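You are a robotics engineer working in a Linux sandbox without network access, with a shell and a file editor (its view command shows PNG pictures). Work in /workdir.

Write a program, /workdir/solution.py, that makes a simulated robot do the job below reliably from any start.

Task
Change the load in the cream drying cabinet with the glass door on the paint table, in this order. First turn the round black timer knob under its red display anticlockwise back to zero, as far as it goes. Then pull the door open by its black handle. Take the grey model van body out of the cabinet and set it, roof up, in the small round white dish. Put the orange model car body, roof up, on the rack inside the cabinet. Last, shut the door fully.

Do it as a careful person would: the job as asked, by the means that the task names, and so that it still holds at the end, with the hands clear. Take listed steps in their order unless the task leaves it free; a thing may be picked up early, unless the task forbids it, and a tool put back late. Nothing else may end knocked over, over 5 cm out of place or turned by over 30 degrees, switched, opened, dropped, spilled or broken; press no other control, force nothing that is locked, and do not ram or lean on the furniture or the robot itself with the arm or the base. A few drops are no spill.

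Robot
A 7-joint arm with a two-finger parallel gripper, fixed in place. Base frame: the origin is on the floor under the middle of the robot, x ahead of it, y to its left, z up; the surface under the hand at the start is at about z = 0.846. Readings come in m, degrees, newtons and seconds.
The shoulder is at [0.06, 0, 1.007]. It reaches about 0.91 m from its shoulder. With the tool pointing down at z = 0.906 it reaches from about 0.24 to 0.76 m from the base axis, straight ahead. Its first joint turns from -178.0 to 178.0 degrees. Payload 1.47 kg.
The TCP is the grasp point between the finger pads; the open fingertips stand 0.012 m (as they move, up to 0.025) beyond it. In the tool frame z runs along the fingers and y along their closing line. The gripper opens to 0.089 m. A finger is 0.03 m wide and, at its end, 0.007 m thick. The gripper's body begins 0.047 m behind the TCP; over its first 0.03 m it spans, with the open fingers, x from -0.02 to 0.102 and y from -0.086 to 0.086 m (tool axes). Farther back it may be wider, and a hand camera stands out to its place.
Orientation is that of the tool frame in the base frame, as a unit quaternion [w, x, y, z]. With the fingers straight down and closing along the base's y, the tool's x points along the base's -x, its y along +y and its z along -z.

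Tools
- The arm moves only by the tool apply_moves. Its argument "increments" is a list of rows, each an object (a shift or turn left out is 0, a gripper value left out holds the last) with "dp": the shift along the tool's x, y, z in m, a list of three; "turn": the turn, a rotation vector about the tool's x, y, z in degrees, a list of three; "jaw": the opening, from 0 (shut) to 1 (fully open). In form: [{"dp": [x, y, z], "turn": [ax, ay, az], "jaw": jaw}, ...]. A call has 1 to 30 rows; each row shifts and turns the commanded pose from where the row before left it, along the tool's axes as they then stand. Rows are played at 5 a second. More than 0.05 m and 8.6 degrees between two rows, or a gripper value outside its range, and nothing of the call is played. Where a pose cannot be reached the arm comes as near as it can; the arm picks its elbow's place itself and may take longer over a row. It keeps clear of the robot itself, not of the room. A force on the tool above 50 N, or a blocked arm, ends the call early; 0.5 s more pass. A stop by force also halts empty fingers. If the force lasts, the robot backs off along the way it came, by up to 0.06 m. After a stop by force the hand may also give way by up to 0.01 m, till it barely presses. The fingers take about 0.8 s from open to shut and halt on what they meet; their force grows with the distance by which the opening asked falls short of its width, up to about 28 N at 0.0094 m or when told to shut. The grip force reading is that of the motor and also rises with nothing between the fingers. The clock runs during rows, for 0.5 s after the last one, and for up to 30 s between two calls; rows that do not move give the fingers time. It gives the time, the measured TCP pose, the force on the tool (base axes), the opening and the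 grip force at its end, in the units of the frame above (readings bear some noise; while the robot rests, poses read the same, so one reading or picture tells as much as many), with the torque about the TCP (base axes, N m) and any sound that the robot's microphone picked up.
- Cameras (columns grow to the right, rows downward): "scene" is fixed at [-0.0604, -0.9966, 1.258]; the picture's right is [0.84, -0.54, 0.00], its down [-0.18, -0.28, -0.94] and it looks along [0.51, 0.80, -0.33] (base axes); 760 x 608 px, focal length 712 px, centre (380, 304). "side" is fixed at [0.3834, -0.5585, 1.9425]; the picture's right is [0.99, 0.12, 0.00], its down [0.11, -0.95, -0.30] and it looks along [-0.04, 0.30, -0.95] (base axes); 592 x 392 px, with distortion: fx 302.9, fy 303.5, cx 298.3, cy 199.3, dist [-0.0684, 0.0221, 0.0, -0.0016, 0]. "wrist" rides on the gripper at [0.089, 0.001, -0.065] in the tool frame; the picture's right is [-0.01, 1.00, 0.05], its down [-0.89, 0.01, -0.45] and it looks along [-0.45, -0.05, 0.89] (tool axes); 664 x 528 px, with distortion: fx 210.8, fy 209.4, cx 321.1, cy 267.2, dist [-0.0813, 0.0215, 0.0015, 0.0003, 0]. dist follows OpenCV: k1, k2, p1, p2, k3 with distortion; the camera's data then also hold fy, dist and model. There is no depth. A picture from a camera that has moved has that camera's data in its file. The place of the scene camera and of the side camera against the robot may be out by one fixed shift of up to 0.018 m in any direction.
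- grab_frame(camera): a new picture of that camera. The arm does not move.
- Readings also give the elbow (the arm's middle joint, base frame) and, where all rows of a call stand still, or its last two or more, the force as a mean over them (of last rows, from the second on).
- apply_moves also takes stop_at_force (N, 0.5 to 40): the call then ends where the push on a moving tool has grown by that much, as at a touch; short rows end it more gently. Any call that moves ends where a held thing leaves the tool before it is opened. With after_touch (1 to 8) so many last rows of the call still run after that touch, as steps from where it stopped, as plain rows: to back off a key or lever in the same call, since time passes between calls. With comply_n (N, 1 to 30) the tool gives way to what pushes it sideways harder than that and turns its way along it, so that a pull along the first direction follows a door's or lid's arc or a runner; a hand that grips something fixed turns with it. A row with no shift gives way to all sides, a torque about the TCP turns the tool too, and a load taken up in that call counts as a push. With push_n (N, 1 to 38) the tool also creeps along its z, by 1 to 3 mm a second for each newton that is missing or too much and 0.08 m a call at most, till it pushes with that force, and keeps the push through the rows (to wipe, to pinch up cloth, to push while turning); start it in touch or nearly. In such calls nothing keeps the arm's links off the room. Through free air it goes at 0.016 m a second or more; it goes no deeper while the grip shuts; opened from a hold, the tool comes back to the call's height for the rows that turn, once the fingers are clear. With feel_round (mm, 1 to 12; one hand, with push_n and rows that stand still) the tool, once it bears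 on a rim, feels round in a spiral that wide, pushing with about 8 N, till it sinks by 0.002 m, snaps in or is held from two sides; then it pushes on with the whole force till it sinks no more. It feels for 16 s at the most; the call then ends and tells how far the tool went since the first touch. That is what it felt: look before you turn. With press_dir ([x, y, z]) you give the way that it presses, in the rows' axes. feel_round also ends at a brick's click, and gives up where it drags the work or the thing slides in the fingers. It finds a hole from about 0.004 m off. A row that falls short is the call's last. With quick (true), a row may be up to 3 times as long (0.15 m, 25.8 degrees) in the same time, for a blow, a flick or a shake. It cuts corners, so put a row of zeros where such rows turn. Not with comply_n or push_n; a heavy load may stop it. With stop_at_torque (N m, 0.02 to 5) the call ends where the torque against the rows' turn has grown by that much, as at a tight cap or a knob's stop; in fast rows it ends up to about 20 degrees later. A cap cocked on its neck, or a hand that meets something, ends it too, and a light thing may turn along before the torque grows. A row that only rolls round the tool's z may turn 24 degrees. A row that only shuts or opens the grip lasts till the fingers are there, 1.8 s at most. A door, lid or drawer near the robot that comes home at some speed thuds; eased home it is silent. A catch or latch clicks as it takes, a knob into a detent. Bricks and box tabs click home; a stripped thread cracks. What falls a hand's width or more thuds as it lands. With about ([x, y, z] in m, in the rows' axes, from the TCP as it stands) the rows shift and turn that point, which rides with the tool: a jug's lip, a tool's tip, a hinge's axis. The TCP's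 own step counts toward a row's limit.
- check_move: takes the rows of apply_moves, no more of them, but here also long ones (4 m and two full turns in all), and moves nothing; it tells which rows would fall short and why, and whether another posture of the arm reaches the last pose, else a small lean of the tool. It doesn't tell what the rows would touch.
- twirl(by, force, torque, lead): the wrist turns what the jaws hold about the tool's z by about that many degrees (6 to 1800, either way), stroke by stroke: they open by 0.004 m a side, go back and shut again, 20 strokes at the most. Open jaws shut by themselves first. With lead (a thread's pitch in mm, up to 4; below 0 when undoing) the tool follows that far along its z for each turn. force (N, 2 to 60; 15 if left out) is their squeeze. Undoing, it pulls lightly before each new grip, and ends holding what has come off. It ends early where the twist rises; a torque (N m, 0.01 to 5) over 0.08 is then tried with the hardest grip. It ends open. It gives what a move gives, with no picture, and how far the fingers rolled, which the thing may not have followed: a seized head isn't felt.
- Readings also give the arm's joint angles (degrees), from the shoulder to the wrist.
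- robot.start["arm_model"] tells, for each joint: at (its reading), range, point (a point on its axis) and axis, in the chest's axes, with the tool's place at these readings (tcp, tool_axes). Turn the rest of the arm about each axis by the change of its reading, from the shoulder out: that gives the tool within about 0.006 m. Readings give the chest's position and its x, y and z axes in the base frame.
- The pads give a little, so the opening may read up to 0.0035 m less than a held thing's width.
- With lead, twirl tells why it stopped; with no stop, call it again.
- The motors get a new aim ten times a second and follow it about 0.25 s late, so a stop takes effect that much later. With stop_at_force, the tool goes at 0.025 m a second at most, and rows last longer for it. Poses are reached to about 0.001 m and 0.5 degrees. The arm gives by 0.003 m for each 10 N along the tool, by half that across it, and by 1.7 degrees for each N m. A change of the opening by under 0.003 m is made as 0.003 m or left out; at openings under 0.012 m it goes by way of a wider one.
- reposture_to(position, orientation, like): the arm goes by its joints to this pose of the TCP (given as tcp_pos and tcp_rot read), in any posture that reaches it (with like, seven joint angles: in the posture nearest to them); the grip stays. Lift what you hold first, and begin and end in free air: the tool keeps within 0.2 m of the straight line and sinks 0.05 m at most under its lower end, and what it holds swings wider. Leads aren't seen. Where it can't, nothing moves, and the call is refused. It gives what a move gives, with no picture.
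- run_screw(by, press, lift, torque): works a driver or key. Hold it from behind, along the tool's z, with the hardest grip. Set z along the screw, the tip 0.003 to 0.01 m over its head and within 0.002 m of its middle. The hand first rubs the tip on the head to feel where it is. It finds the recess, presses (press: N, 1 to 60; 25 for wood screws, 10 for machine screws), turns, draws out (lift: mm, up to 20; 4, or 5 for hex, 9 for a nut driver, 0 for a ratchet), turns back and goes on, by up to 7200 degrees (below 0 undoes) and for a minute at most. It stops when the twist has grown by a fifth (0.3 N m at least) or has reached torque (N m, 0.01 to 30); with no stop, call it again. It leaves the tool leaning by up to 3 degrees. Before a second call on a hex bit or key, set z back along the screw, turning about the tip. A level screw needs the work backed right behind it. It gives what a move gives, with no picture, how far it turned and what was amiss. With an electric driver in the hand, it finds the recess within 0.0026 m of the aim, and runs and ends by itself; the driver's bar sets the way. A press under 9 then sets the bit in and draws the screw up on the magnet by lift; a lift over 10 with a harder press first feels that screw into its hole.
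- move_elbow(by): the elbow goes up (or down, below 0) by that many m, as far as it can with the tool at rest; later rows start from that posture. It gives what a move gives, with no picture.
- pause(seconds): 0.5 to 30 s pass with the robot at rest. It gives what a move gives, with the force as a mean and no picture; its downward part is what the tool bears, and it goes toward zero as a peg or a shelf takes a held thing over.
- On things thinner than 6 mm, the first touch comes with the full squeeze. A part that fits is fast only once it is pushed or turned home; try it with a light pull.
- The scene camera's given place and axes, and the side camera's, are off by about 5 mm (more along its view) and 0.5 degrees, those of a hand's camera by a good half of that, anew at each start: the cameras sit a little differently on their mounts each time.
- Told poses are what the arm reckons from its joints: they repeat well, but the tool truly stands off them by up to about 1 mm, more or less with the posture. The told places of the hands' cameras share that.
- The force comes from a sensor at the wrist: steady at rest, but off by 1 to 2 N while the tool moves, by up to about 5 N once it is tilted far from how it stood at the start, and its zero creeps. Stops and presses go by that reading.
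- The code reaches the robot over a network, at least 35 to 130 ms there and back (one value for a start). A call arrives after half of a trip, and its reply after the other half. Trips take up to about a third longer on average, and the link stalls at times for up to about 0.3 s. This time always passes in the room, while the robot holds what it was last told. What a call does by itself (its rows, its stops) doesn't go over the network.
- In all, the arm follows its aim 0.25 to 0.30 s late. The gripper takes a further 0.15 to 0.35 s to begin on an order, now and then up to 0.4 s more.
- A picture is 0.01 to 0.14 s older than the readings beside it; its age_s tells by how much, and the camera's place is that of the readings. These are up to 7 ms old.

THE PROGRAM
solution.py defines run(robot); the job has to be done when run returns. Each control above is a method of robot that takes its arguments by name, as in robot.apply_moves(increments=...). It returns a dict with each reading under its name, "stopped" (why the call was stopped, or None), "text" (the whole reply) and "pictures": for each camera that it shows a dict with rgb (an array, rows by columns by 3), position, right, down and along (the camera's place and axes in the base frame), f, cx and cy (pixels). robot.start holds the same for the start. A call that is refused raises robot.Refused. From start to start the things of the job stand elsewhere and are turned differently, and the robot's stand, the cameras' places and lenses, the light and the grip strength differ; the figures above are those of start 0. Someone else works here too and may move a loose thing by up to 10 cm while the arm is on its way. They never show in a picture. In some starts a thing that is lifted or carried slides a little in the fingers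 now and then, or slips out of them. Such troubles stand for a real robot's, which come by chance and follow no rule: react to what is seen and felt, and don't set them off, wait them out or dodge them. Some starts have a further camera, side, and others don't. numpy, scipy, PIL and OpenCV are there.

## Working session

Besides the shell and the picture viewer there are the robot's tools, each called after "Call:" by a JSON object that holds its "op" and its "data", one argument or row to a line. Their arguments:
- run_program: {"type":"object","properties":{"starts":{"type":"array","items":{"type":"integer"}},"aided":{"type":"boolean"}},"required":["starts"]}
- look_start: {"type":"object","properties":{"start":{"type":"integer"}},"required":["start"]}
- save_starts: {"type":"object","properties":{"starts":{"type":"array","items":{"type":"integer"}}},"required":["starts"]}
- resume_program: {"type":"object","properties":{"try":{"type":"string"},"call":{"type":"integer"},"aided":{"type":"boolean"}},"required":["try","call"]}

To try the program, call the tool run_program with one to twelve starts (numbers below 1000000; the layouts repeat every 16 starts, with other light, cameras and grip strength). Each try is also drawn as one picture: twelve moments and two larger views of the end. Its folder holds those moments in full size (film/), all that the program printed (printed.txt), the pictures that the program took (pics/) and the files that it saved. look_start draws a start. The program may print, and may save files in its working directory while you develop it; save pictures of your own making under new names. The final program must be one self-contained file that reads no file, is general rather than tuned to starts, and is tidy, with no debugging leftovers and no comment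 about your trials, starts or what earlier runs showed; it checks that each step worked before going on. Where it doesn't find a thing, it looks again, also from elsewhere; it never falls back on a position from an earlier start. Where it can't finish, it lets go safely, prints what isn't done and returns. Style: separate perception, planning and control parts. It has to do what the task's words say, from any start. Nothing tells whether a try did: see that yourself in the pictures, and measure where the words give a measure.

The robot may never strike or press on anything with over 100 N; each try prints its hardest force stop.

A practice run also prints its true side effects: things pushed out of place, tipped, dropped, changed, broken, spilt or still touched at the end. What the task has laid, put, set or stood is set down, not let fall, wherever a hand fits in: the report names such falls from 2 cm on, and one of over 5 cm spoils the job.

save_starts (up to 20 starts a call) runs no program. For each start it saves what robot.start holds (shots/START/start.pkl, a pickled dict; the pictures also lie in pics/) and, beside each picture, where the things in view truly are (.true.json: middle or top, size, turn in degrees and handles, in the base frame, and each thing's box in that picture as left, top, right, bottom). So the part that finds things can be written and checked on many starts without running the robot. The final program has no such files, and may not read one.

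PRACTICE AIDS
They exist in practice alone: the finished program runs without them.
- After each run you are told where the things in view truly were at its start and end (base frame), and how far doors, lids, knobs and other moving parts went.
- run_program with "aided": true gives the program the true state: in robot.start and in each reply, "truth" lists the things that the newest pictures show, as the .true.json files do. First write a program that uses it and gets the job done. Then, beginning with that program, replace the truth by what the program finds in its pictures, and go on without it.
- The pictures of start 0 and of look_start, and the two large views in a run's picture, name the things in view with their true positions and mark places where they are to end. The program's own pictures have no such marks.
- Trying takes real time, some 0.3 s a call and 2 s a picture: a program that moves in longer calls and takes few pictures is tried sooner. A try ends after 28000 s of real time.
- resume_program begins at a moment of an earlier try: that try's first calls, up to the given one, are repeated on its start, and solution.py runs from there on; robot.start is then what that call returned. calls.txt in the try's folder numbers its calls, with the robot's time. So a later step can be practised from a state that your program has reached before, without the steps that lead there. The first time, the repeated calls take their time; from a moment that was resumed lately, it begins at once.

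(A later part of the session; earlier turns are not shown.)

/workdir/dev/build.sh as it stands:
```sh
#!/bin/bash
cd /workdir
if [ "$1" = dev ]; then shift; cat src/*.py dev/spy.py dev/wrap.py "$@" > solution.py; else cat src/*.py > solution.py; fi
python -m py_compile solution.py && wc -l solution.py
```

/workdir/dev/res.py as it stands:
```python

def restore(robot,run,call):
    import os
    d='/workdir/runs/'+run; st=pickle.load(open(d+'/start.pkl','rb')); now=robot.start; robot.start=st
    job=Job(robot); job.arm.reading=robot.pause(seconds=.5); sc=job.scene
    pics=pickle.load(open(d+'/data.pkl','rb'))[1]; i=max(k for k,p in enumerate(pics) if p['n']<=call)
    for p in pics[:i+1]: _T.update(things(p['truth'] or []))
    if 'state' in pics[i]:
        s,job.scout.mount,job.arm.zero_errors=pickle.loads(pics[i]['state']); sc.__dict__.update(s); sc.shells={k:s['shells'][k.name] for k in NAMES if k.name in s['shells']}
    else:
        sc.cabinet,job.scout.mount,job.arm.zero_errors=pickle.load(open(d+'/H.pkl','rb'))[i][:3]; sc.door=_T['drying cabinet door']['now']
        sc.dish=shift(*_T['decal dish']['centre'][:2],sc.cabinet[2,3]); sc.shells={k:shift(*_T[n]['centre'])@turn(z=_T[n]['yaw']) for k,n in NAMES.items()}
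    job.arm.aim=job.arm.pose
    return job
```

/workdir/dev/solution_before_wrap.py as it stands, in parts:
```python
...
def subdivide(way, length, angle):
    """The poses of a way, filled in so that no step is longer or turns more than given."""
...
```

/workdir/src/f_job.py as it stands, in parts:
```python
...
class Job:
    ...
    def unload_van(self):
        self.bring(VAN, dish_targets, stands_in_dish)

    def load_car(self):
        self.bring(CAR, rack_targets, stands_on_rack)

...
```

```bash
cd /workdir && cat src/f_job.py
```

```text
class Scout:
    """Takes the hand camera to where it sees what is asked for, and enters that in the scene.

    Places are given in the cabinet's frame."""

    RACK = (0.1, RACK_MIDDLE)
    TABLE = ((-0.16, 0.1), (-0.18, -0.1), (-0.2, -0.28), (-0.3, 0.28))

    def __init__(self, robot, pilot):
        self.robot, self.pilot, self.arm, self.scene = robot, pilot, pilot.arm, pilot.scene
        self.lens = apply(inverse(self.arm.pose), robot.start["pictures"]["wrist"]["position"])
        self.mount = np.eye(4)
        self.calibration = None
        self.doubted = np.eye(4)

    def picture(self, camera):
        return self.robot.grab_frame(camera=camera)["pictures"][camera]

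    def glance(self):
        """A view from the hand camera where it is, without the gripper."""
        arm = self.arm
        arm.rest()
        view, balls = View(self.picture("wrist"), 250), hand_balls(arm.opening)
        view.pose = arm.deviation @ view.told @ self.mount
        balls = balls[(np.abs(balls[:, 0]) < 0.03) & (balls[:, 2] > -0.1)]
        view.mask(apply(arm.pose, balls[:, :3]), balls[:, 3])
        if self.calibration:
            self.calibrate(view)
        return view

    def calibrate(self, view):
        """Learn from a new view, if it shows the cabinet."""
        arm, scene = self.arm, self.scene
        edges = trace_cabinet(view, scene.cabinet, scene.door)
        if edges:
            fitted = self.calibration.add(view, arm.posture, edges)
            scene.cabinet, self.mount, arm.zero_errors = fitted
            arm.aim, view.pose = arm.pose, arm.deviation @ view.told @ self.mount

    def look(self, target, *stations):
        """Views of a target, one from each station (a choice of eyes) that the arm can reach."""
        place = partial(apply, self.scene.cabinet)
        choices = (look_options(self.scene, self.lens, place(eyes), place(target))
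                   for eyes in stations)
        return [self.glance() for options in choices if self.pilot.reach(options)]

    def look_at(self, place, rise):
        """Views of a place on the rack or on the table from two sides."""
        if place[0] > 0:
            return self.look((0.08, RACK_MIDDLE, 0.1), *(
                [(x - rise, y, 0.19 + rise) for x in (-0.15, -0.19, -0.23)] for y in (0.08, 0.2)))
        return self.look((*place, 0.01), *(
            [(place[0] + 0.095 * np.cos(angle), place[1] + 0.095 * np.sin(angle), height + rise)
             for height in (0.19, 0.26, 0.35) for angle in np.radians([120 * side, 150 * side])]
            for side in (1, -1)))

    def guess_cabinet(self):
        """The cabinet's rough pose from any camera; the hand rolls to look round if need be."""
        fixed = [camera for camera in self.robot.start["pictures"] if camera != "wrist"]
        roll = 60 * np.copysign(1, self.arm.posture[6])
        for _ in range(4):
            views = [View(self.picture(camera)) for camera in fixed] + [self.glance()]
            find = best_find(map(search_cabinet, views), 0)
            if find:
                return find.pose
            self.arm.move([self.arm.aim @ shift(z=-0.02) @ turn(z=roll)])
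        raise Trouble("the cabinet isn't in sight")

    def locate_cabinet(self):
        scene, middle = self.scene, (0, 0.08, 0.13)
        scene.cabinet = self.guess_cabinet()
        for side in (0, -0.08, 0.08, -0.04):
            self.calibration = None
            views = self.look(middle, [(-0.3, 0.1 + side, 0.38), (-0.24, 0.1 + side, 0.4)])
            find = best_find(map(search_cabinet, views), 0)
            if not find:
                continue
            scene.cabinet, scene.door = find.pose, search_door(views, find.pose, -2, 110) or 0.0
            self.calibration = Calibration(self.arm.chain, find.pose)
            self.calibrate(views[0])
            self.look(middle, [(-0.27, 0.22 + side, 0.22), (-0.3, 0.2 + side, 0.3)],
                      [(-0.25, 0.05 + side, 0.24), (-0.27, 0.05 + side, 0.3)],
                      [(-0.19, side - 0.07, 0.19), (-0.22, side - 0.08, 0.25)])
            if len(self.calibration.sightings) >= 3:
                return
        raise Trouble("the cabinet can't be made out")

    def survey(self):
        """Find the dish and the car, so that the hand keeps off them."""
        scene, spots = self.scene, self.scene.spots(self.TABLE[0], 1.0)
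        views = [view for y in (0.1, -0.2)
                 for view in self.look((-0.18, y, 0), [(-0.25, y, 0.38), (-0.2, y / 2, 0.42)])]
        if not self.note_dish(views, spots):
            self.locate_dish()
        car = views and search_shell(views, scene.cabinet, spots, CAR, scene.solids())
        if car:
            scene.shells[CAR] = car.pose

    def note_dish(self, views, spots):
        """Enter the dish's place if the views show it; tells whether they do."""
        find = views and search_dish(views, self.scene.cabinet, spots)
        if find:
            self.scene.dish = find.pose
        return bool(find)

    def search_round(self, last, places):
        """Views with their places: where a thing last was, elsewhere, then all from farther off."""
        first = [] if last is None else [self.scene.local(last)[:2]]
        for place, rise in [*product(first, (0, 0.04)),
                            *((place, rise) for rise in (0, 0.04) for place in places)]:
            views = self.look_at(place, rise)
            if views:
                yield views, place

    def locate_dish(self):
        for views, place in self.search_round(self.scene.dish, self.TABLE):
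            if self.note_dish(views, self.scene.spots(place, 0.2)):
                return
        raise Trouble("the dish isn't in sight")

    def locate_shell(self, shell):
        """Look for a shell.  A faint match at a new place counts only once no better one shows."""
        scene, last, finds = self.scene, self.scene.shells.get(shell), []
        for views, place in self.search_round(last, (self.RACK, *self.TABLE)):
            if place[0] <= 0:
                self.note_dish(views, scene.spots(place, 0.2))
            finds.append(search_shell(views, scene.cabinet, scene.spots(place, 0.15), shell,
                                      scene.solids([shell])))
            find = best_find(finds, 0)
            if find and (find.rating > shell.sure - 0.03 * len(finds)
                         or (last is not None and np.abs(find.pose - last).max() < 0.15
                             and apart(find.pose, last) < 0.01)):
                scene.shells[shell] = find.pose
                return
        raise Trouble(f"the {shell.name} isn't in sight")

    def locate_door(self):
        """Measure the door's angle from where the hand is, or else from above."""
        scene = self.scene
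        angle = search_door([self.glance()], scene.cabinet,
                            max(-2, scene.door - 30), scene.door + 30)
        for y in (0.05, 0.15, 0.3):
            for view in self.look((-0.1, 0.2, 0.13), [(-0.3, y, 0.4)]) if angle is None else []:
                angle = search_door([view], scene.cabinet, -2, 120)
        if angle is None:
            raise Trouble("the door can't be made out")
        scene.door = angle

    def knob_setting(self):
        """Read the knob from where the hand is, or else from in front of it."""
        setting = read_knob(self.glance(), self.scene.cabinet)
        for y in (0, -0.06):
            eyes = [(-0.2, y, 0.17), (-0.23, y, 0.24)]
            for view in self.look(KNOB, eyes) if setting is None else []:
                setting = read_knob(view, self.scene.cabinet)
        if setting is None:
            raise Trouble("the knob's mark can't be made out")
        return setting

    def still_there(self, shell):
        """Check a shell's place from close by, unless it was doubted and found there again."""
        pose = self.scene.shells[shell]
        if (apart(pose, self.doubted) < 0.005
                or shell_in_place(self.glance(), self.scene.cabinet, shell, pose)):
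            return True
        self.doubted = pose
        return False

    def dish_moved(self):
        """Look at the dish from where the hand is; tells whether it stands somewhere else now."""
        scene = self.scene
        find = search_dish([self.glance()], scene.cabinet,
                           scene.spots(scene.local(scene.dish), 0.13))
        if not find or apart(find.pose, scene.dish) < 0.008:
            return False
        scene.dish = find.pose
        return True


# =============================================================================
# The job
# =============================================================================

class Job:
    DOOR_OPEN, DOOR_ENOUGH = 92, 80
    TOUCH = 4.0  # N
    FALL = 0.012  # a shell that leaves the hand higher than this above its rest has fallen

    def __init__(self, robot):
        chain = Chain(robot.start)
        self.scene, self.arm, self.planner = Scene(), Arm(robot, chain), Planner(chain)
        self.pilot = Pilot(self.arm, self.planner, self.scene)
        self.scout = Scout(robot, self.pilot)
        self.loaded = False

    # ---- the timer

    def zero_timer(self):
        arm, scene = self.arm, self.scene
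        for _ in range(8):
            option = self.first_reached(knob_options(scene, stroke) for stroke in (72, 40, 25))
            if option is None:
                raise Trouble("the hand can't get at the knob")
            before = self.scout.knob_setting()
            if not self.pilot.return_to(option):
                continue
            at_stop = False
            if arm.move(option.way[1:2], stop_at_force=8):
                arm.set_jaws(0)
                if arm.holds(2 * KNOB_RADIUS):
                    at_stop = self.turn_knob(option.way[1], option.way[-2], before)
                arm.set_jaws(JAW_TRAVEL)
            arm.move([arm.aim @ shift(z=-0.07)], speed=0.1)
            if at_stop and abs(self.scout.knob_setting()) < 7:
                return
        raise Trouble("the knob doesn't come to its stop at zero")

    def turn_knob(self, start, end, setting):
        """Turn the held knob back, slowly near zero; tells whether it came to its stop.

        There the twist either ends the turn, or the pads slip on the knob."""
        arm, axis = self.arm, self.scene.cabinet @ shift(z=KNOB[2])

        def turned(pose):
            return np.linalg.norm(step_between(start, pose)[1])

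        def twist(goal, spin, torque):
            angles = np.linspace(turned(arm.aim), min(goal, turned(end)), 6)[1:]
            return arm.move([axis @ turn(x=-angle) @ inverse(axis) @ start for angle in angles],
                            spin=spin, stop_at_torque=torque)

        if setting > 10:
            twist(setting - 8, 14, 0.6)
        for _ in range(8):
            reached = turned(arm.pose)
            if twist(setting + 10, 5, 0.35):
                return turned(arm.pose) > setting + 7
            if turned(arm.pose) < reached + 2:
                return True
        return False

    # ---- the door

    def open_door(self):
        for _ in range(6):
            if self.scene.door > self.DOOR_ENOUGH:
                return
            self.swing_door([goal for goal in (self.DOOR_OPEN, 84, 65, 45, 30)
                             if goal > self.scene.door + 3])
        raise Trouble("the door doesn't open")

    def shut_door(self):
        for _ in range(6):
            part_way = [goal for goal in (25, 45, 65) if goal < self.scene.door - 5]
            home = self.swing_door([0] + part_way)
            if home and self.scene.door < 2:
                return
        raise Trouble("the door doesn't shut")

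    def swing_door(self, goals):
        """Swing the door by its handle to the first of some angles that the arm can do.

        Tells whether it was pressed home."""
        arm, scene, home = self.arm, self.scene, False
        option = self.first_reached(door_options(scene, goal) for goal in goals)
        if option is None:
            raise Trouble("the hand can't get at the door's handle")
        expected = scene.door
        self.scout.locate_door()
        if abs(scene.door - expected) > 4 or not self.pilot.return_to(option):
            return False
        hold = inverse(door_frame(scene.cabinet, expected)) @ option.way[1]
        arm.set_jaws(JAW_HANDLE)
        if arm.move([door_frame(scene.cabinet, scene.door) @ hold], stop_at_force=self.TOUCH):
            arm.set_jaws(0)
            if arm.holds(2 * HANDLE_RADIUS + 0.003):
                home = self.lead_handle(hold, option.details)
            arm.set_jaws(JAW_HANDLE)
        arm.move([arm.aim @ inverse(option.way[1]) @ option.way[0]], speed=0.08)
        self.scout.locate_door()
        return home

    def lead_handle(self, hold, goal):
        """Lead the held handle round the hinge; at zero, ease the door home into its catch."""
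        arm, scene, home = self.arm, self.scene, False
        clicks, shut = arm.clicks, door_frame(scene.cabinet, 0)

        def angle():
            return wrap(heading(hold[:, 3]) - heading(apply(inverse(shut), arm.pose[:3, 3])))

        def arc(end):
            angles = np.linspace(angle(), end, int(abs(end - angle()) / 3) + 2)[1:]
            return [door_frame(scene.cabinet, step) @ hold for step in angles]

        near = goal == 0 and angle() < 4
        if (near or arm.move(arc(max(goal, 4)), speed=0.07, comply_n=8)) and goal == 0:
            for force in (15, 26, 38):
                home = not arm.move(arc(-5), speed=0.008, stop_at_force=force)
                if arm.clicks > clicks or not home:
                    break
        scene.door = max(0.0, angle())
        return home

    # ---- the shells

    def unload_van(self):
        self.bring(VAN, dish_targets, stands_in_dish)

    def load_car(self):
        self.bring(CAR, rack_targets, stands_on_rack)

    def first_reached(self, kinds):
        """Go to the beginning of an option of the first kind that has one, and give it."""
        return next(filter(None, map(self.pilot.reach, kinds)), None)

    def bring(self, shell, goals, has_arrived):
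        """Look at a shell and move it on, again and again till it is seen to stand at its goal.

        If it has fallen there, it is taken up and set down anew, provided the hand gets at it."""
        scene, left_at = self.scene, -np.inf
        for _ in range(30):
            self.scout.locate_shell(shell)
            arrived = has_arrived(scene, shell)
            if arrived and left_at < scene.shells[shell][2, 3] + self.FALL:
                return
            option = self.first_reached(next_moves(scene, shell, goals(scene, shell)))
            if option is None:
                if arrived:
                    return
                raise Trouble(f"the hand can't get at the {shell.name}")
            if not isinstance(option.details, Transfer):
                self.drag(*option.details)
            elif self.pick(shell, option.details):
                left_at = self.deliver(shell, option.details, goals)
        raise Trouble(f"the {shell.name} doesn't get to its place")

    def pick(self, shell, plan):
        """Take hold of a shell, unless it is no longer where it was seen."""
        arm = self.arm
        arm.set_jaws(plan.grip.opening)
        if (arm.move(plan.way_in[:-2], stop_at_force=self.TOUCH) and self.scout.still_there(shell)
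                and arm.move(plan.way_in[-2:], speed=0.025, stop_at_force=self.TOUCH)
                and self.scout.still_there(shell)):
            arm.set_jaws(0)
            self.loaded = arm.holds(plan.grip.width)
        if not self.loaded:
            arm.set_jaws(plan.grip.opening)
            self.pilot.withdraw()
        return self.loaded

    def deliver(self, shell, plan, goals):
        """Carry the held shell to its target and set it down; gives the height where it was left.

        If the way is barred, it is set on the table, or else back where it was taken up."""
        arm, scene, grip, retreat = self.arm, self.scene, plan.grip, undoing(plan)
        for _ in range(4):
            carried = arm.move(plan.carry, speed=0.08, spin=30)
            moved = carried and not scene.inside(plan.target) and self.scout.dish_moved()
            if carried and not moved and self.set_down(shell, plan):
                return plan.target[2, 3]
            arm.rest()
            self.loaded = not arm.shut
            if not self.loaded:
                print(f"The {shell.name} has slipped out of the fingers; looking for it.")
                break
            targets = table_targets(scene, shell, [roll_of(plan.target)])
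            if moved:
                targets = goals(scene, shell) + [(cost + 2, pose) for cost, pose in targets]
            else:
                print(f"The {shell.name}'s way is barred; setting it down to take it anew.")
                self.pilot.withdraw()
            if retreat:
                retreat.carry[:0] = way_back(plan, arm.aim)
            plan = self.replan(shell, grip, targets)
            if plan is None:
                plan, retreat = retreat, None
            if plan is None:
                break
        pose = arm.pose @ inverse(grip.held)
        scene.shells[shell] = pose if scene.inside(pose) else shift(z=-scene.local(pose)[2]) @ pose
        self.let_go()
        return pose[2, 3]

    def replan(self, shell, grip, targets):
        """A Transfer of the held shell from where the hand is, or None."""
        arm = self.arm
        for option in delivery_options(self.scene, shell, [(0, grip, [arm.aim] * 2)], targets):
            if self.planner.can_follow(arm.posture, option.way, option.blocks):
                return option.details
        return None

    def set_down(self, shell, plan):
        """Feel the held shell down onto its target and leave it; tells whether it got there."""
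        arm, scene, goal = self.arm, self.scene, plan.way_out[0]
        if arm.shut or not arm.move(plan.entry, speed=0.025, stop_at_force=self.TOUCH):
            return False
        for force in (3, 6):
            if arm.pose[2, 3] > goal[2, 3] + 0.002:
                arm.move([scene.moved(goal, up=-0.004)], speed=0.005, stop_at_force=force)
        scene.shells[shell], self.loaded = plan.target, False
        arm.set_jaws(plan.grip.width + JAW_RELEASE)
        arm.move(plan.way_out[1:], speed=0.06)
        return True

    def drag(self, way_in, slide):
        """Feel for a shell's top with the shut fingers and draw it along under them."""
        arm, scene = self.arm, self.scene
        arm.set_jaws(0)
        if (arm.move(way_in[:-1], stop_at_force=self.TOUCH)
                and not arm.move([scene.moved(way_in[-1], up=-0.007)],
                                 speed=0.004, stop_at_force=3)):
            pressed = scene.moved(arm.aim, up=-0.0007)
            arm.move([pressed, shift(*slide) @ pressed], speed=0.025, stop_at_force=10)
        self.pilot.withdraw()

    def let_go(self):
        """Lower a held shell till it touches something, open the jaws and back off."""
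        arm = self.arm
        if self.loaded:
            height = self.scene.local(arm.aim)[2]
            arm.move([self.scene.moved(arm.aim, up=-height)], speed=0.01, stop_at_force=self.TOUCH)
        self.loaded = False
        arm.set_jaws(max(arm.opening + JAW_RELEASE, JAW_HANDLE))
        self.pilot.withdraw()


def run(robot):
    job = Job(robot)
    steps = [("find the cabinet", job.scout.locate_cabinet),
             ("look over the table", job.scout.survey),
             ("turn the timer to zero", job.zero_timer),
             ("open the door", job.open_door),
             ("set the van in the dish", job.unload_van),
             ("put the car on the rack", job.load_car),
             ("see that the van is still in the dish", job.unload_van),
             ("shut the door", job.shut_door)]
    for number, (_, step) in enumerate(steps):
        try:
            step()
        except (Trouble, robot.Refused) as trouble:
            print(f"Stopped: {trouble}. Not done: {', '.join(name for name, _ in steps[number:])}.")
            if job.arm.squeezing:
                job.let_go()
            break
    if job.scene.cabinet is not None:
        job.pilot.rise()
```

```bash
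cd /workdir && cat src/e_ctrl.py && cat dev/spy.py dev/wrap.py dev/lg.sh && ls runs | tail -30
```

```text
# =============================================================================
# Control
# =============================================================================

class Arm:
    """The robot's controls in terms of poses, and its latest readings."""

    def __init__(self, robot, chain):
        self.robot, self.chain = robot, chain
        self.reading = robot.start
        self.zero_errors = np.zeros(7)
        self.aim = self.pose  # the commanded pose, from which the next rows count
        self.clicks = 0

    @property
    def deviation(self):
        return self.chain.deviation(self.posture[None], self.zero_errors)[0]

    @property
    def pose(self):
        pose = shift(*self.reading["tcp_pos"])
        pose[:3, :3] = Rotation.from_quat(np.roll(self.reading["tcp_rot"], -1)).as_matrix()
        return self.deviation @ pose

    @property
    def posture(self):
        return np.radians(self.reading["joint angles"])

    @property
    def opening(self):
        return self.reading["grip_width"]

    @property
    def squeezing(self):
        return self.reading["finger_force"] > 5

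    @property
    def shut(self):
        return self.opening < 0.005

    def play(self, rows, **options):
        """Play one call's rows; tells whether all of them ran in full."""
        self.reading = self.robot.apply_moves(increments=rows, **options)
        whole = not self.reading["stopped"] and "out of reach" not in self.reading["text"]
        self.clicks += "click" in str(self.reading.get("heard"))
        for row in rows:
            self.aim = self.aim @ shift(*row.get("dp", ())) @ turn(*row.get("turn", ()))
        if not whole or "comply_n" in options:
            self.aim = self.pose
        return whole

    def move(self, way, speed=0.15, spin=35, **options):
        """Go through poses at a speed in m/s and degrees/s; tells whether nothing stopped it."""
        poses = subdivide([self.aim] + list(way), speed / 5, spin / 5)
        steps = [step_between(start, end) for start, end in zip(poses, poses[1:])]
        rows = [{"dp": move.tolist(), "turn": angle.tolist()} for move, angle in steps
                if np.linalg.norm(move) > 1e-6 or np.linalg.norm(angle) > 1e-4]
        return all(self.play(rows[first:first + 30], **options)
                   for first in range(0, len(rows), 30))

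    def set_jaws(self, opening):
        if self.squeezing or abs(opening - self.opening) > 0.003:
            self.play([{"jaw": float(np.clip(opening / JAW_MAX, 0, 1))}, {}, {}])

    def holds(self, width):
        return width - 0.007 < self.opening < width + 0.006

    def rest(self):
        """Come to rest in free air, and count the next rows from where the tool then is."""
        self.reading = self.robot.pause(seconds=0.5)
        self.aim = self.pose

    def take_posture(self, posture, like=None):
        """Go by the joints to a posture; tells whether the robot did."""
        pose = self.chain.forward(posture[None])[0][0]
        try:
            self.reading = self.robot.reposture_to(
                position=pose[:3, 3].tolist(),
                orientation=np.roll(Rotation.from_matrix(pose[:3, :3]).as_quat(), 1).tolist(),
                like=np.degrees(posture if like is None else like).tolist())
        except self.robot.Refused:
            return False
        self.aim = self.pose if self.reading["stopped"] else self.deviation @ pose
        return not self.reading["stopped"]


class Pilot:
    """Brings the empty hand through free air to where a step begins."""

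    def __init__(self, arm, planner, scene):
        self.arm, self.planner, self.scene = arm, planner, scene

    def reach(self, options):
        """Go to the beginning of the best option and give it, or None if none can be done."""
        arm, failed = self.arm, []
        arm.set_jaws(JAW_TRAVEL)
        for _ in range(6):
            choice = self.planner.choose(self.scene, arm.aim, arm.posture, options, failed)
            if choice is None:
                return None
            option, approach = choice
            if approach.posture is not None and not self.change_posture(option, approach):
                failed.append(approach.posture)
            elif arm.move(approach.way):
                return option
            else:
                option.cost += 0.5
                self.withdraw()
        return None

    def return_to(self, option):
        """Go back to where an option begins, if the hand has left; tells whether it is there."""
        return apart(self.arm.aim, option.way[0]) < 0.005 or self.reach([option]) is not None

    def change_posture(self, option, approach):
        """Rise to a perch and take the approach's posture; tells whether the way is then open."""
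        arm, planner, blocks = self.arm, self.planner, self.scene.blocks()
        self.rise()
        legs = planner.route(arm.posture, approach.posture, blocks)
        if legs is None or not all(arm.take_posture(leg) for leg in legs):
            return False
        like = approach.posture
        for _ in range(3):
            cost, there = planner.follow(arm.posture[None], approach.way, blocks)
            if np.isfinite(cost[0] + planner.follow(there, option.way, option.blocks)[0][0]):
                return True
            like = like + approach.posture - arm.posture
            if not arm.take_posture(approach.posture, like):
                break
        return False

    def rise(self):
        """Go up above everything, if the arm's posture allows it."""
        for way in self.planner.ascents(self.scene, self.arm.aim):
            if self.planner.can_follow(self.arm.posture, way, self.scene.blocks()):
                self.arm.move(way[1:])
                return

    def withdraw(self):
        """Back the hand out of wherever it has stopped, by the roomiest short way."""
        arm, scene, pose = self.arm, self.scene, self.arm.aim
        ways = [[scene.moved(pose, up=0.05)], [pose @ shift(z=-0.05)],
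                [scene.moved(pose, 0.04, 0.01)]]
        depth, _, height = scene.local(pose)
        if depth > -0.07 and height > RACK_TOP:
            ways = [[scene.moved(pose, up=up), scene.moved(pose, depth + 0.1, up)]
                    for up in (0.005, 0)]
        room = [hand_clearance(scene.blocks(list(scene.shells)),
                               subdivide([pose] + way, 0.01, 5)[2:], arm.opening) for way in ways]
        arm.move(ways[int(np.argmax(np.minimum(room, 0.004)))], speed=0.06)



import pickle, time
class Spy:
    def __init__(s,r,quiet=False): s.r=r; s.start=r.start; s.Refused=r.Refused; s.log=[]; s.pics=[]; s.last=r.start; s.tag=''; s.n=0; s.quiet=quiet
    def __getattr__(s,name):
        def f(**k):
            s.n+=1
            try: L=getattr(s.r,name)(**k)
            except s.r.Refused as e: print(f'  #{s.n}',name,'REFUSED',np.round(s.last['joint angles']),np.round(k.get('like',0)),str(e)[:30]); raise
            if name=='grab_frame':
                d=dict(L['pictures'][k['camera']]); d.update(cam=k['camera'],tag=s.tag,n=s.n,truth=L.get('truth'),reading={a:b for a,b in s.last.items() if a not in('pictures','truth')}); s.pics.append(d)
            elif 'tcp_pos' in L:
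                s.last=L; s.log.append((name,k,{a:b for a,b in L.items() if a!='pictures'}))
                std=('stopped','text','t','tcp_pos','tcp_rot','contact_force','ft_torque','grip_width','finger_force','joint angles','elbow','chest position','chest axes','truth','pictures',"joints allow a turn about the tool's z of")
                if L['stopped'] or 'heard' in L or 'out of reach' in L['text']: print(f'  #{s.n}',(L['stopped'] or '')[:70],L.get('heard',''),'OUT OF REACH'*('out of reach' in L['text']))
                print(f'  #{s.n}',name[:5],L['t'],L['tcp_pos'],'q',[round(x) for x in L['joint angles']],'F',L['contact_force'],'T',L['ft_torque'],'w',L['grip_width'],L['finger_force'],L['stopped'] or '',{a:b for a,b in L.items() if a not in std} or '', 'dq %.1f'%np.abs(np.array(k['like'])-L['joint angles']).max() if 'like' in k else '',file=open('calls.log','a'))
            return L
        return f
    def save(s): pickle.dump((s.log,s.pics),open('data.pkl','wb')); pickle.dump(s.start,open('start.pkl','wb'))
def things(t): return {x['name']:x for x in (t if isinstance(t,list) else t['things'])}
def true_cab(T):
    k=np.array(T['drying cabinet timer']['pivot']); h=np.array(T['drying cabinet door']['pivot'])
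    return shift(*k-[0,0,.12])@turn(z=heading(h-k)-heading((-.015,.295)))@shift(.001)


NAMES={VAN:'primed van body shell',CAR:'wagon body shell'}
import sys
_T={}; _S=[]
def _wrap(cls,name,after=None,before=None):
    f=getattr(cls,name)
    def g(self,*a):
        if before: print(name.upper(),before(self,*a))
        _S.append(name); _R.tag='/'.join(_S)
        try: r=f(self,*a)
        finally: _S.pop(); _R.tag='/'.join(_S)
        if _R.pics and _R.pics[-1]['truth']:
            for p in _R.pics[-3:]: _T.update(things(p['truth']))
        if after: print(name,'p%d'%(len(_R.pics)-1),after(self,r,*a))
        return r
    setattr(cls,name,g)
def _sh(s,sh):
    p=s.scene.shells[sh]; o=f'{sh.name} {s.scene.local(p).round(3)} yaw {wrap(heading(p[:,0])-heading(s.scene.cabinet[:,0])):.0f} roll {roll_of(p)} up {p[2,2]:.2f}'
    t=_T.get(NAMES[sh])
    if t: o+=f' ERR {(s.scene.cabinet[:3,:3].T@(p[:3,3]-t["centre"])*1e3).round(1)} {wrap(heading(p[:,0])-t["yaw"]):.0f} tilt {t["tilt"]}'
    return o
def _now(n): return _T.get('drying cabinet '+n,{}).get('now')
def _cab(s):
    if not _T: return s.scene.cabinet[:3,3].round(4)
    d=inverse(true_cab(_T))@s.scene.cabinet; return f'ERR {np.r_[d[:3,3]*1e3,heading(d[:,0])].round(1)}'
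_wrap(Scout,'locate_cabinet',lambda s,r:(pickle.dump((s.scene.cabinet,s.mount),open('cab.pkl','wb')),f'{_cab(s)} door {s.scene.door:.1f} {_now("door")}')[1])
_wrap(Scout,'survey',lambda s,r:f'dish {s.scene.local(s.scene.dish).round(3)} '+(_sh(s,CAR) if CAR in s.scene.shells else 'NO CAR'))
_wrap(Scout,'locate_shell',lambda s,r,sh:_sh(s,sh))
_wrap(Scout,'still_there',lambda s,r,sh:f'{r} '+_sh(s,sh).partition('ERR')[2])
_wrap(Scout,'locate_door',lambda s,r:f'{s.scene.door:.1f} {_now("door")}')
_wrap(Scout,'knob_setting',lambda s,r:f'{r} {_now("timer")}')
_wrap(Scout,'dish_moved',lambda s,r:r)
_wrap(Job,'turn_knob',lambda s,r,*a:r)
_wrap(Job,'lead_handle',lambda s,r,*a:f'{r} {s.scene.door:.1f}')
_wrap(Job,'pick',lambda s,r,*a:r,lambda s,sh,p:f'#{_R.n} {sh.name} pitch {np.degrees(np.arcsin(min(1,-p.grip.pick[2,2]))):.0f} w {p.grip.width} cost {p.grip.cost:.2f} to {s.scene.local(p.target).round(3)}')
_wrap(Job,'set_down',lambda s,r,*a:r)
_wrap(Job,'drag',None,lambda s,w,sl:sl.round(3))
_wrap(Job,'let_go',None,lambda s:s.loaded)
_wrap(Job,'replan',lambda s,r,*a:r and s.scene.local(r.target).round(3))
_gl=Scout.glance
def glance(s):
    v=_gl(s); _R.pics[-1].update(door=s.scene.door,cab=s.scene.cabinet,pose=v.pose,dev=s.arm.deviation,state=pickle.dumps((s.scene.__dict__|{'shells':{k.name:p for k,p in s.scene.shells.items()}},s.mount,s.arm.zero_errors))); return v
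Scout.glance=glance
_ss=search_shell
def search_shell(*a):
    r=_ss(*a); print('   rating',r and round(r.rating,2),len(a[0])); return r
_reach=Pilot.reach
def reach(s,o):
    t=time.process_time(); r=_reach(s,o); t=time.process_time()-t
    if r is None or t>8: print('   reach',r is not None,len(o),'%.0fs'%t)
    return r
Pilot.reach=reach
_run=run
def run(robot):
    global _R
    _R=R=Spy(robot,True); t=time.process_time()
    out=sys.stdout; sys.stdout=open('out.log','w',buffering=1)
    try: _run(R)
    finally: R.save(); sys.stdout=out; print(*[l for l in open('out.log') if l.startswith('Stopped')],end=''); print('cpu',round(time.process_time()-t),'pics',len(R.pics),'MB',__import__('resource').getrusage(0).ru_maxrss//1024)
#!/bin/bash
grep -hv "still_there p[0-9]* True\|pick p[0-9]* True\|dish_moved p[0-9]* False\|LET_GO False\|set_down p[0-9]* True" /workdir/runs/$1_*/out.log | sed 's/stopped in row \([0-9]*\): the force on the tool.*/F\1/; s/  */ /g' | cut -c1-130 | awk '/^ /{printf "%s;",$0;next}{print}' | sed 's/ rating / r/g'
029_start415
030_start412
031_start412
032_start412
033_start412
034_start412
035_start412
036_start401
036_start408
036_start412
036_start413
037_start412
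038_start500
038_start501
038_start502
038_start503
038_start504
038_start505
038_start506
038_start507
039_start508
039_start509
039_start510
039_start511
039_start512
039_start513
039_start514
039_start515
040_start510
041_start510
```

```bash
cd /workdir && cat > dev/r9.py <<'EOF'
def _run(robot):
    job=restore(robot,'036_start412',60); sc=job.scene; a=job.arm
    sd=job.set_down; rp=job.replan; mv=a.move; st={'mode':[]}
    def set_down(sh,plan):
        if st['mode'] and st['mode'][0]=='end' and plan.way_in:
            st['mode'].pop(0); st['none']=True; print('FORCED set_down False'); return False
        return sd(sh,plan)
    def replan(*x):
        if st.pop('none',None): print('FORCED replan None'); return None
        return rp(*x)
    def move(way,**k):
        if st['mode'] and st['mode'][0]=='half' and k.get('spin')==30 and not st.get('back'):
            st['mode'].pop(0); st['none']=True; p=subdivide([a.aim]+list(way),.016,6); mv(p[1:int(len(p)*.7)],**k); print('FORCED half'); return False
        if k.get('spin')==30: st['back']=False
        return mv(way,**k)
    dl=job.deliver
    def deliver(*x):
        st['back']=False
        return dl(*x)
    def replan2(*x):
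        r=replan(*x)
        if r is None: st['back']=True
        return r
    job.set_down=set_down; job.replan=replan2; a.move=move; job.deliver=deliver
    st['mode']=['end','half']; job.unload_van()
    st['mode']=['end','half']; job.load_car()
EOF
dev/build.sh dev dev/res.py dev/r9.py
```

```text
2160 solution.py
```

Call:
{"op": "resume_program", "data": {
  "try": "036_start412",
  "call": 60,
  "aided": true
}}

```text
start 412: the program ran to its end; ended at 707 s after 247 calls; force stops 0; side effects: none; picture: runs/042_start412/film.png
truly, at the start (base frame, m): drying cabinet timer middle [0.631, -0.153, 0.973], turned to 60.0 degrees (shut 0.0, open 100.0); drying cabinet door middle [0.615, 0.017, 0.978], turned to 12.5 degrees (shut 0.0, open 110.0); primed van body shell middle [0.69, -0.022, 0.941], turned -4.0 degrees; decal dish middle [0.528, -0.359, 0.869], turned -146.0 degrees; wagon body shell middle [0.332, -0.206, 0.863], turned -172.0 degrees; measuring jug middle [0.501, -0.587, 0.926], turned -98.0 degrees; ultrasonic start button middle [0.62, -0.443, 0.898], slid to -0.0 (shut 0.0, open 0.002)
truly, at the end (base frame, m): drying cabinet timer middle [0.631, -0.153, 0.973], turned to 0.0 degrees (shut 0.0, open 100.0); drying cabinet door middle [0.519, 0.15, 0.978], turned to 92.1 degrees (shut 0.0, open 110.0); primed van body shell middle [0.529, -0.36, 0.871], turned -24.0 degrees; decal dish middle [0.528, -0.359, 0.869], turned -146.0 degrees; wagon body shell middle [0.741, -0.007, 0.937], turned -4.0 degrees; drying cabinet rack top [0.742, 0.004, 0.927], turned -94.0 degrees; drying cabinet start button middle [0.636, -0.171, 0.903], slid to -0.0 (shut 0.0, open 0.002); drying cabinet middle [0.759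, -0.038, 0.971], turned -94.0 degrees; drying cabinet cord middle [0.896, -0.175, 0.973]; tank relief valve middle [0.71, 0.332, 0.925], slid to -0.0 (shut 0.0, open 0.008); drying cabinet plug middle [0.915, -0.18, 1.154], turned -94.0 degrees; ultrasonic bath middle [0.712, -0.395, 0.926], turned -94.0 degrees; paint jar middle [0.897, -0.049, 1.3], turned -93.0 degrees; bare race car body shell middle [0.429, 0.369, 0.861], turned 16.0 degrees; paint jar middle [0.899, -0.103, 1.3], turned -107.0 degrees; paint jar middle [0.883, -0.153, 1.3], turned -47.0 degrees
truly, parts that move: drying cabinet timer turns from 0 (shut) to 100 (open) degrees: 60 at the start, 0 to 60 on the way, 0 at the end; drying cabinet door turns from 0 (shut) to 110 (open) degrees: 12.5 at the start, 12.5 to 92.1 on the way, 92.1 at the end; ultrasonic start button slides from 0 (shut) to 2 (open) mm: -0 at the start, -0 to -0 on the way, -0 at the end; drying cabinet start button slides from 0 (shut) to 2 (open) mm: -0 at the start, -0 to -0 on the way, -0 at the end; tank relief valve slides from 0 (shut) to 8 (open) mm: -0 at the start, -0 to -0 on the way, -0 at the end
cpu 139 pics 49 MB 396
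```

```bash
cd /workdir && dev/lg.sh 042
```

```text
 r0.83 2;locate_shell p1 van [0.039 0.135 0.088] yaw -0 roll 0 up 1.00 ERR [-0.8 -0.6 1.1] -1 tilt 0
PICK #13 van pitch 41 w 0.03 cost 0.34 to [-0.096 -0.213 0.017]
FORCED set_down False
The van's way is barred; setting it down to take it anew.
FORCED replan None
 #29 F8; r0.86 2;locate_shell p6 van [0.04 0.133 0.088] yaw -1 roll 0 up 1.00 ERR [-0.2 -0.1 1.1] -0 tilt 0
PICK #43 van pitch 41 w 0.03 cost 0.34 to [-0.096 -0.213 0.017]
 #51 stopped in row 10: the held thing left the tool; the commanded pose is ;FORCED half
The van has slipped out of the fingers; looking for it.
 r0.61 2; r0.67 2; rNone 2; r0.67 2;locate_shell p16 van [-0.106 0.147 0.015] yaw 22 roll -90 up 0.00 ERR [-0.3 -0.1 1.1] -1 tilt 90
PICK #89 van pitch 90 w 0.073 cost 0.00 to [-0.15 0.13 0.02]
 #101 F16; r0.68 2; r0.72 2;locate_shell p23 van [-0.151 0.123 0.014] yaw -2 roll 0 up 1.00 ERR [-1.4 -0.4 1.1] -1 tilt 0
PICK #117 van pitch 90 w 0.03 cost 0.00 to [-0.096 -0.213 0.017]
 #128 F15; r0.92 2;locate_shell p28 van [-0.096 -0.214 0.018] yaw -21 roll 0 up 1.00 ERR [ 0.1 -0.5 1.1] -1 tilt 0
 r0.86 2;locate_shell p30 car [-0.303 -0.076 0.009] yaw -168 roll 0 up 1.00 ERR [ 0.2 -1.2 0.6] -0 tilt 0
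 reach False 0 0s;PICK #152 car pitch 47 w 0.029 cost 0.34 to [0.027 0.155 0.084]
FORCED set_down False
The car's way is barred; setting it down to take it anew.
FORCED replan None
 #168 F15; r0.86 2;locate_shell p35 car [-0.302 -0.077 0.009] yaw -169 roll 0 up 1.00 ERR [-0.9 -0.6 0.6] -1 tilt 0
 reach False 0 0s;PICK #181 car pitch 47 w 0.029 cost 0.34 to [0.027 0.155 0.084]
FORCED half
The car's way is barred; setting it down to take it anew.
FORCED replan None
 #195 F15; r0.89 2;locate_shell p40 car [-0.301 -0.078 0.009] yaw -170 roll 0 up 1.00 ERR [-0. -0.8 0.6] -0 tilt 0
 reach False 0 0s;PICK #208 car pitch 47 w 0.029 cost 0.34 to [0.027 0.155 0.084]
 #218 F11; r0.66 2;locate_shell p44 car [0.028 0.154 0.084] yaw 0 roll 0 up 1.00 ERR [ 0.9 -0.3 0.6] 1 tilt 0
PICK #228 car pitch 22 w 0.029 cost 0.00 to [0.09 0.155 0.084]
 #238 F11; r0.71 2;locate_shell p48 car [0.091 0.155 0.084] yaw 0 roll 0 up 1.00 ERR [1.2 0.3 0.6] -0 tilt 0
```

```bash
cd /workdir && dev/build.sh && awk 'length>100' solution.py | wc -l && grep -nE "pickle|open\(|truth|Spy|print\(" solution.py; python -m pyflakes solution.py 2>/dev/null; cp solution.py dev/solution_final_043.py; sed -n 1,60p solution.py
```

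```text
2037 solution.py
0
1955:                print(f"The {shell.name} has slipped out of the fingers; looking for it.")
1961:                print(f"The {shell.name}'s way is barred; setting it down to take it anew.")
2032:            print(f"Stopped: {trouble}. Not done: {', '.join(name for name, _ in steps[number:])}.")
"""Change the load of the drying cabinet: timer to zero, door open, van out into
the dish, orange car onto the rack, door shut.

Parts: geometry and the shapes of the things, perception, planning, control, the job.
Poses are 4 x 4 matrices in the base frame, lengths are in m and angles in degrees,
except for joint angles, which are in radians.
"""
from collections import namedtuple
from dataclasses import dataclass, replace
from functools import cached_property, lru_cache, partial
from itertools import islice, product

import cv2
import numpy as np
from scipy import ndimage
from scipy.optimize import least_squares
from scipy.spatial.transform import Rotation


class Trouble(Exception):
    """A step did not work."""


# =============================================================================
# Geometry
# =============================================================================

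def shift(x=0.0, y=0.0, z=0.0):
    pose = np.eye(4)
    pose[:3, 3] = x, y, z
    return pose


def turn(x=0.0, y=0.0, z=0.0):
    """The pose that turns by a rotation vector."""
    pose = np.eye(4)
    pose[:3, :3] = cv2.Rodrigues(np.radians([x, y, z]))[0]
    return pose


def inverse(pose):
    return np.linalg.inv(pose)


def apply(pose, points):
    return np.asarray(points, float) @ pose[:3, :3].T + pose[:3, 3]


def place_all(poses, points):
    """Points of a frame at each of several poses of that frame."""
    return points @ poses[:, :3, :3].transpose(0, 2, 1) + poses[:, None, :3, 3]


def heading(vector):
    return float(np.degrees(np.arctan2(vector[1], vector[0])))


def wrap(angle, period=360.0):
    return (angle + period / 2) % period - period / 2
```

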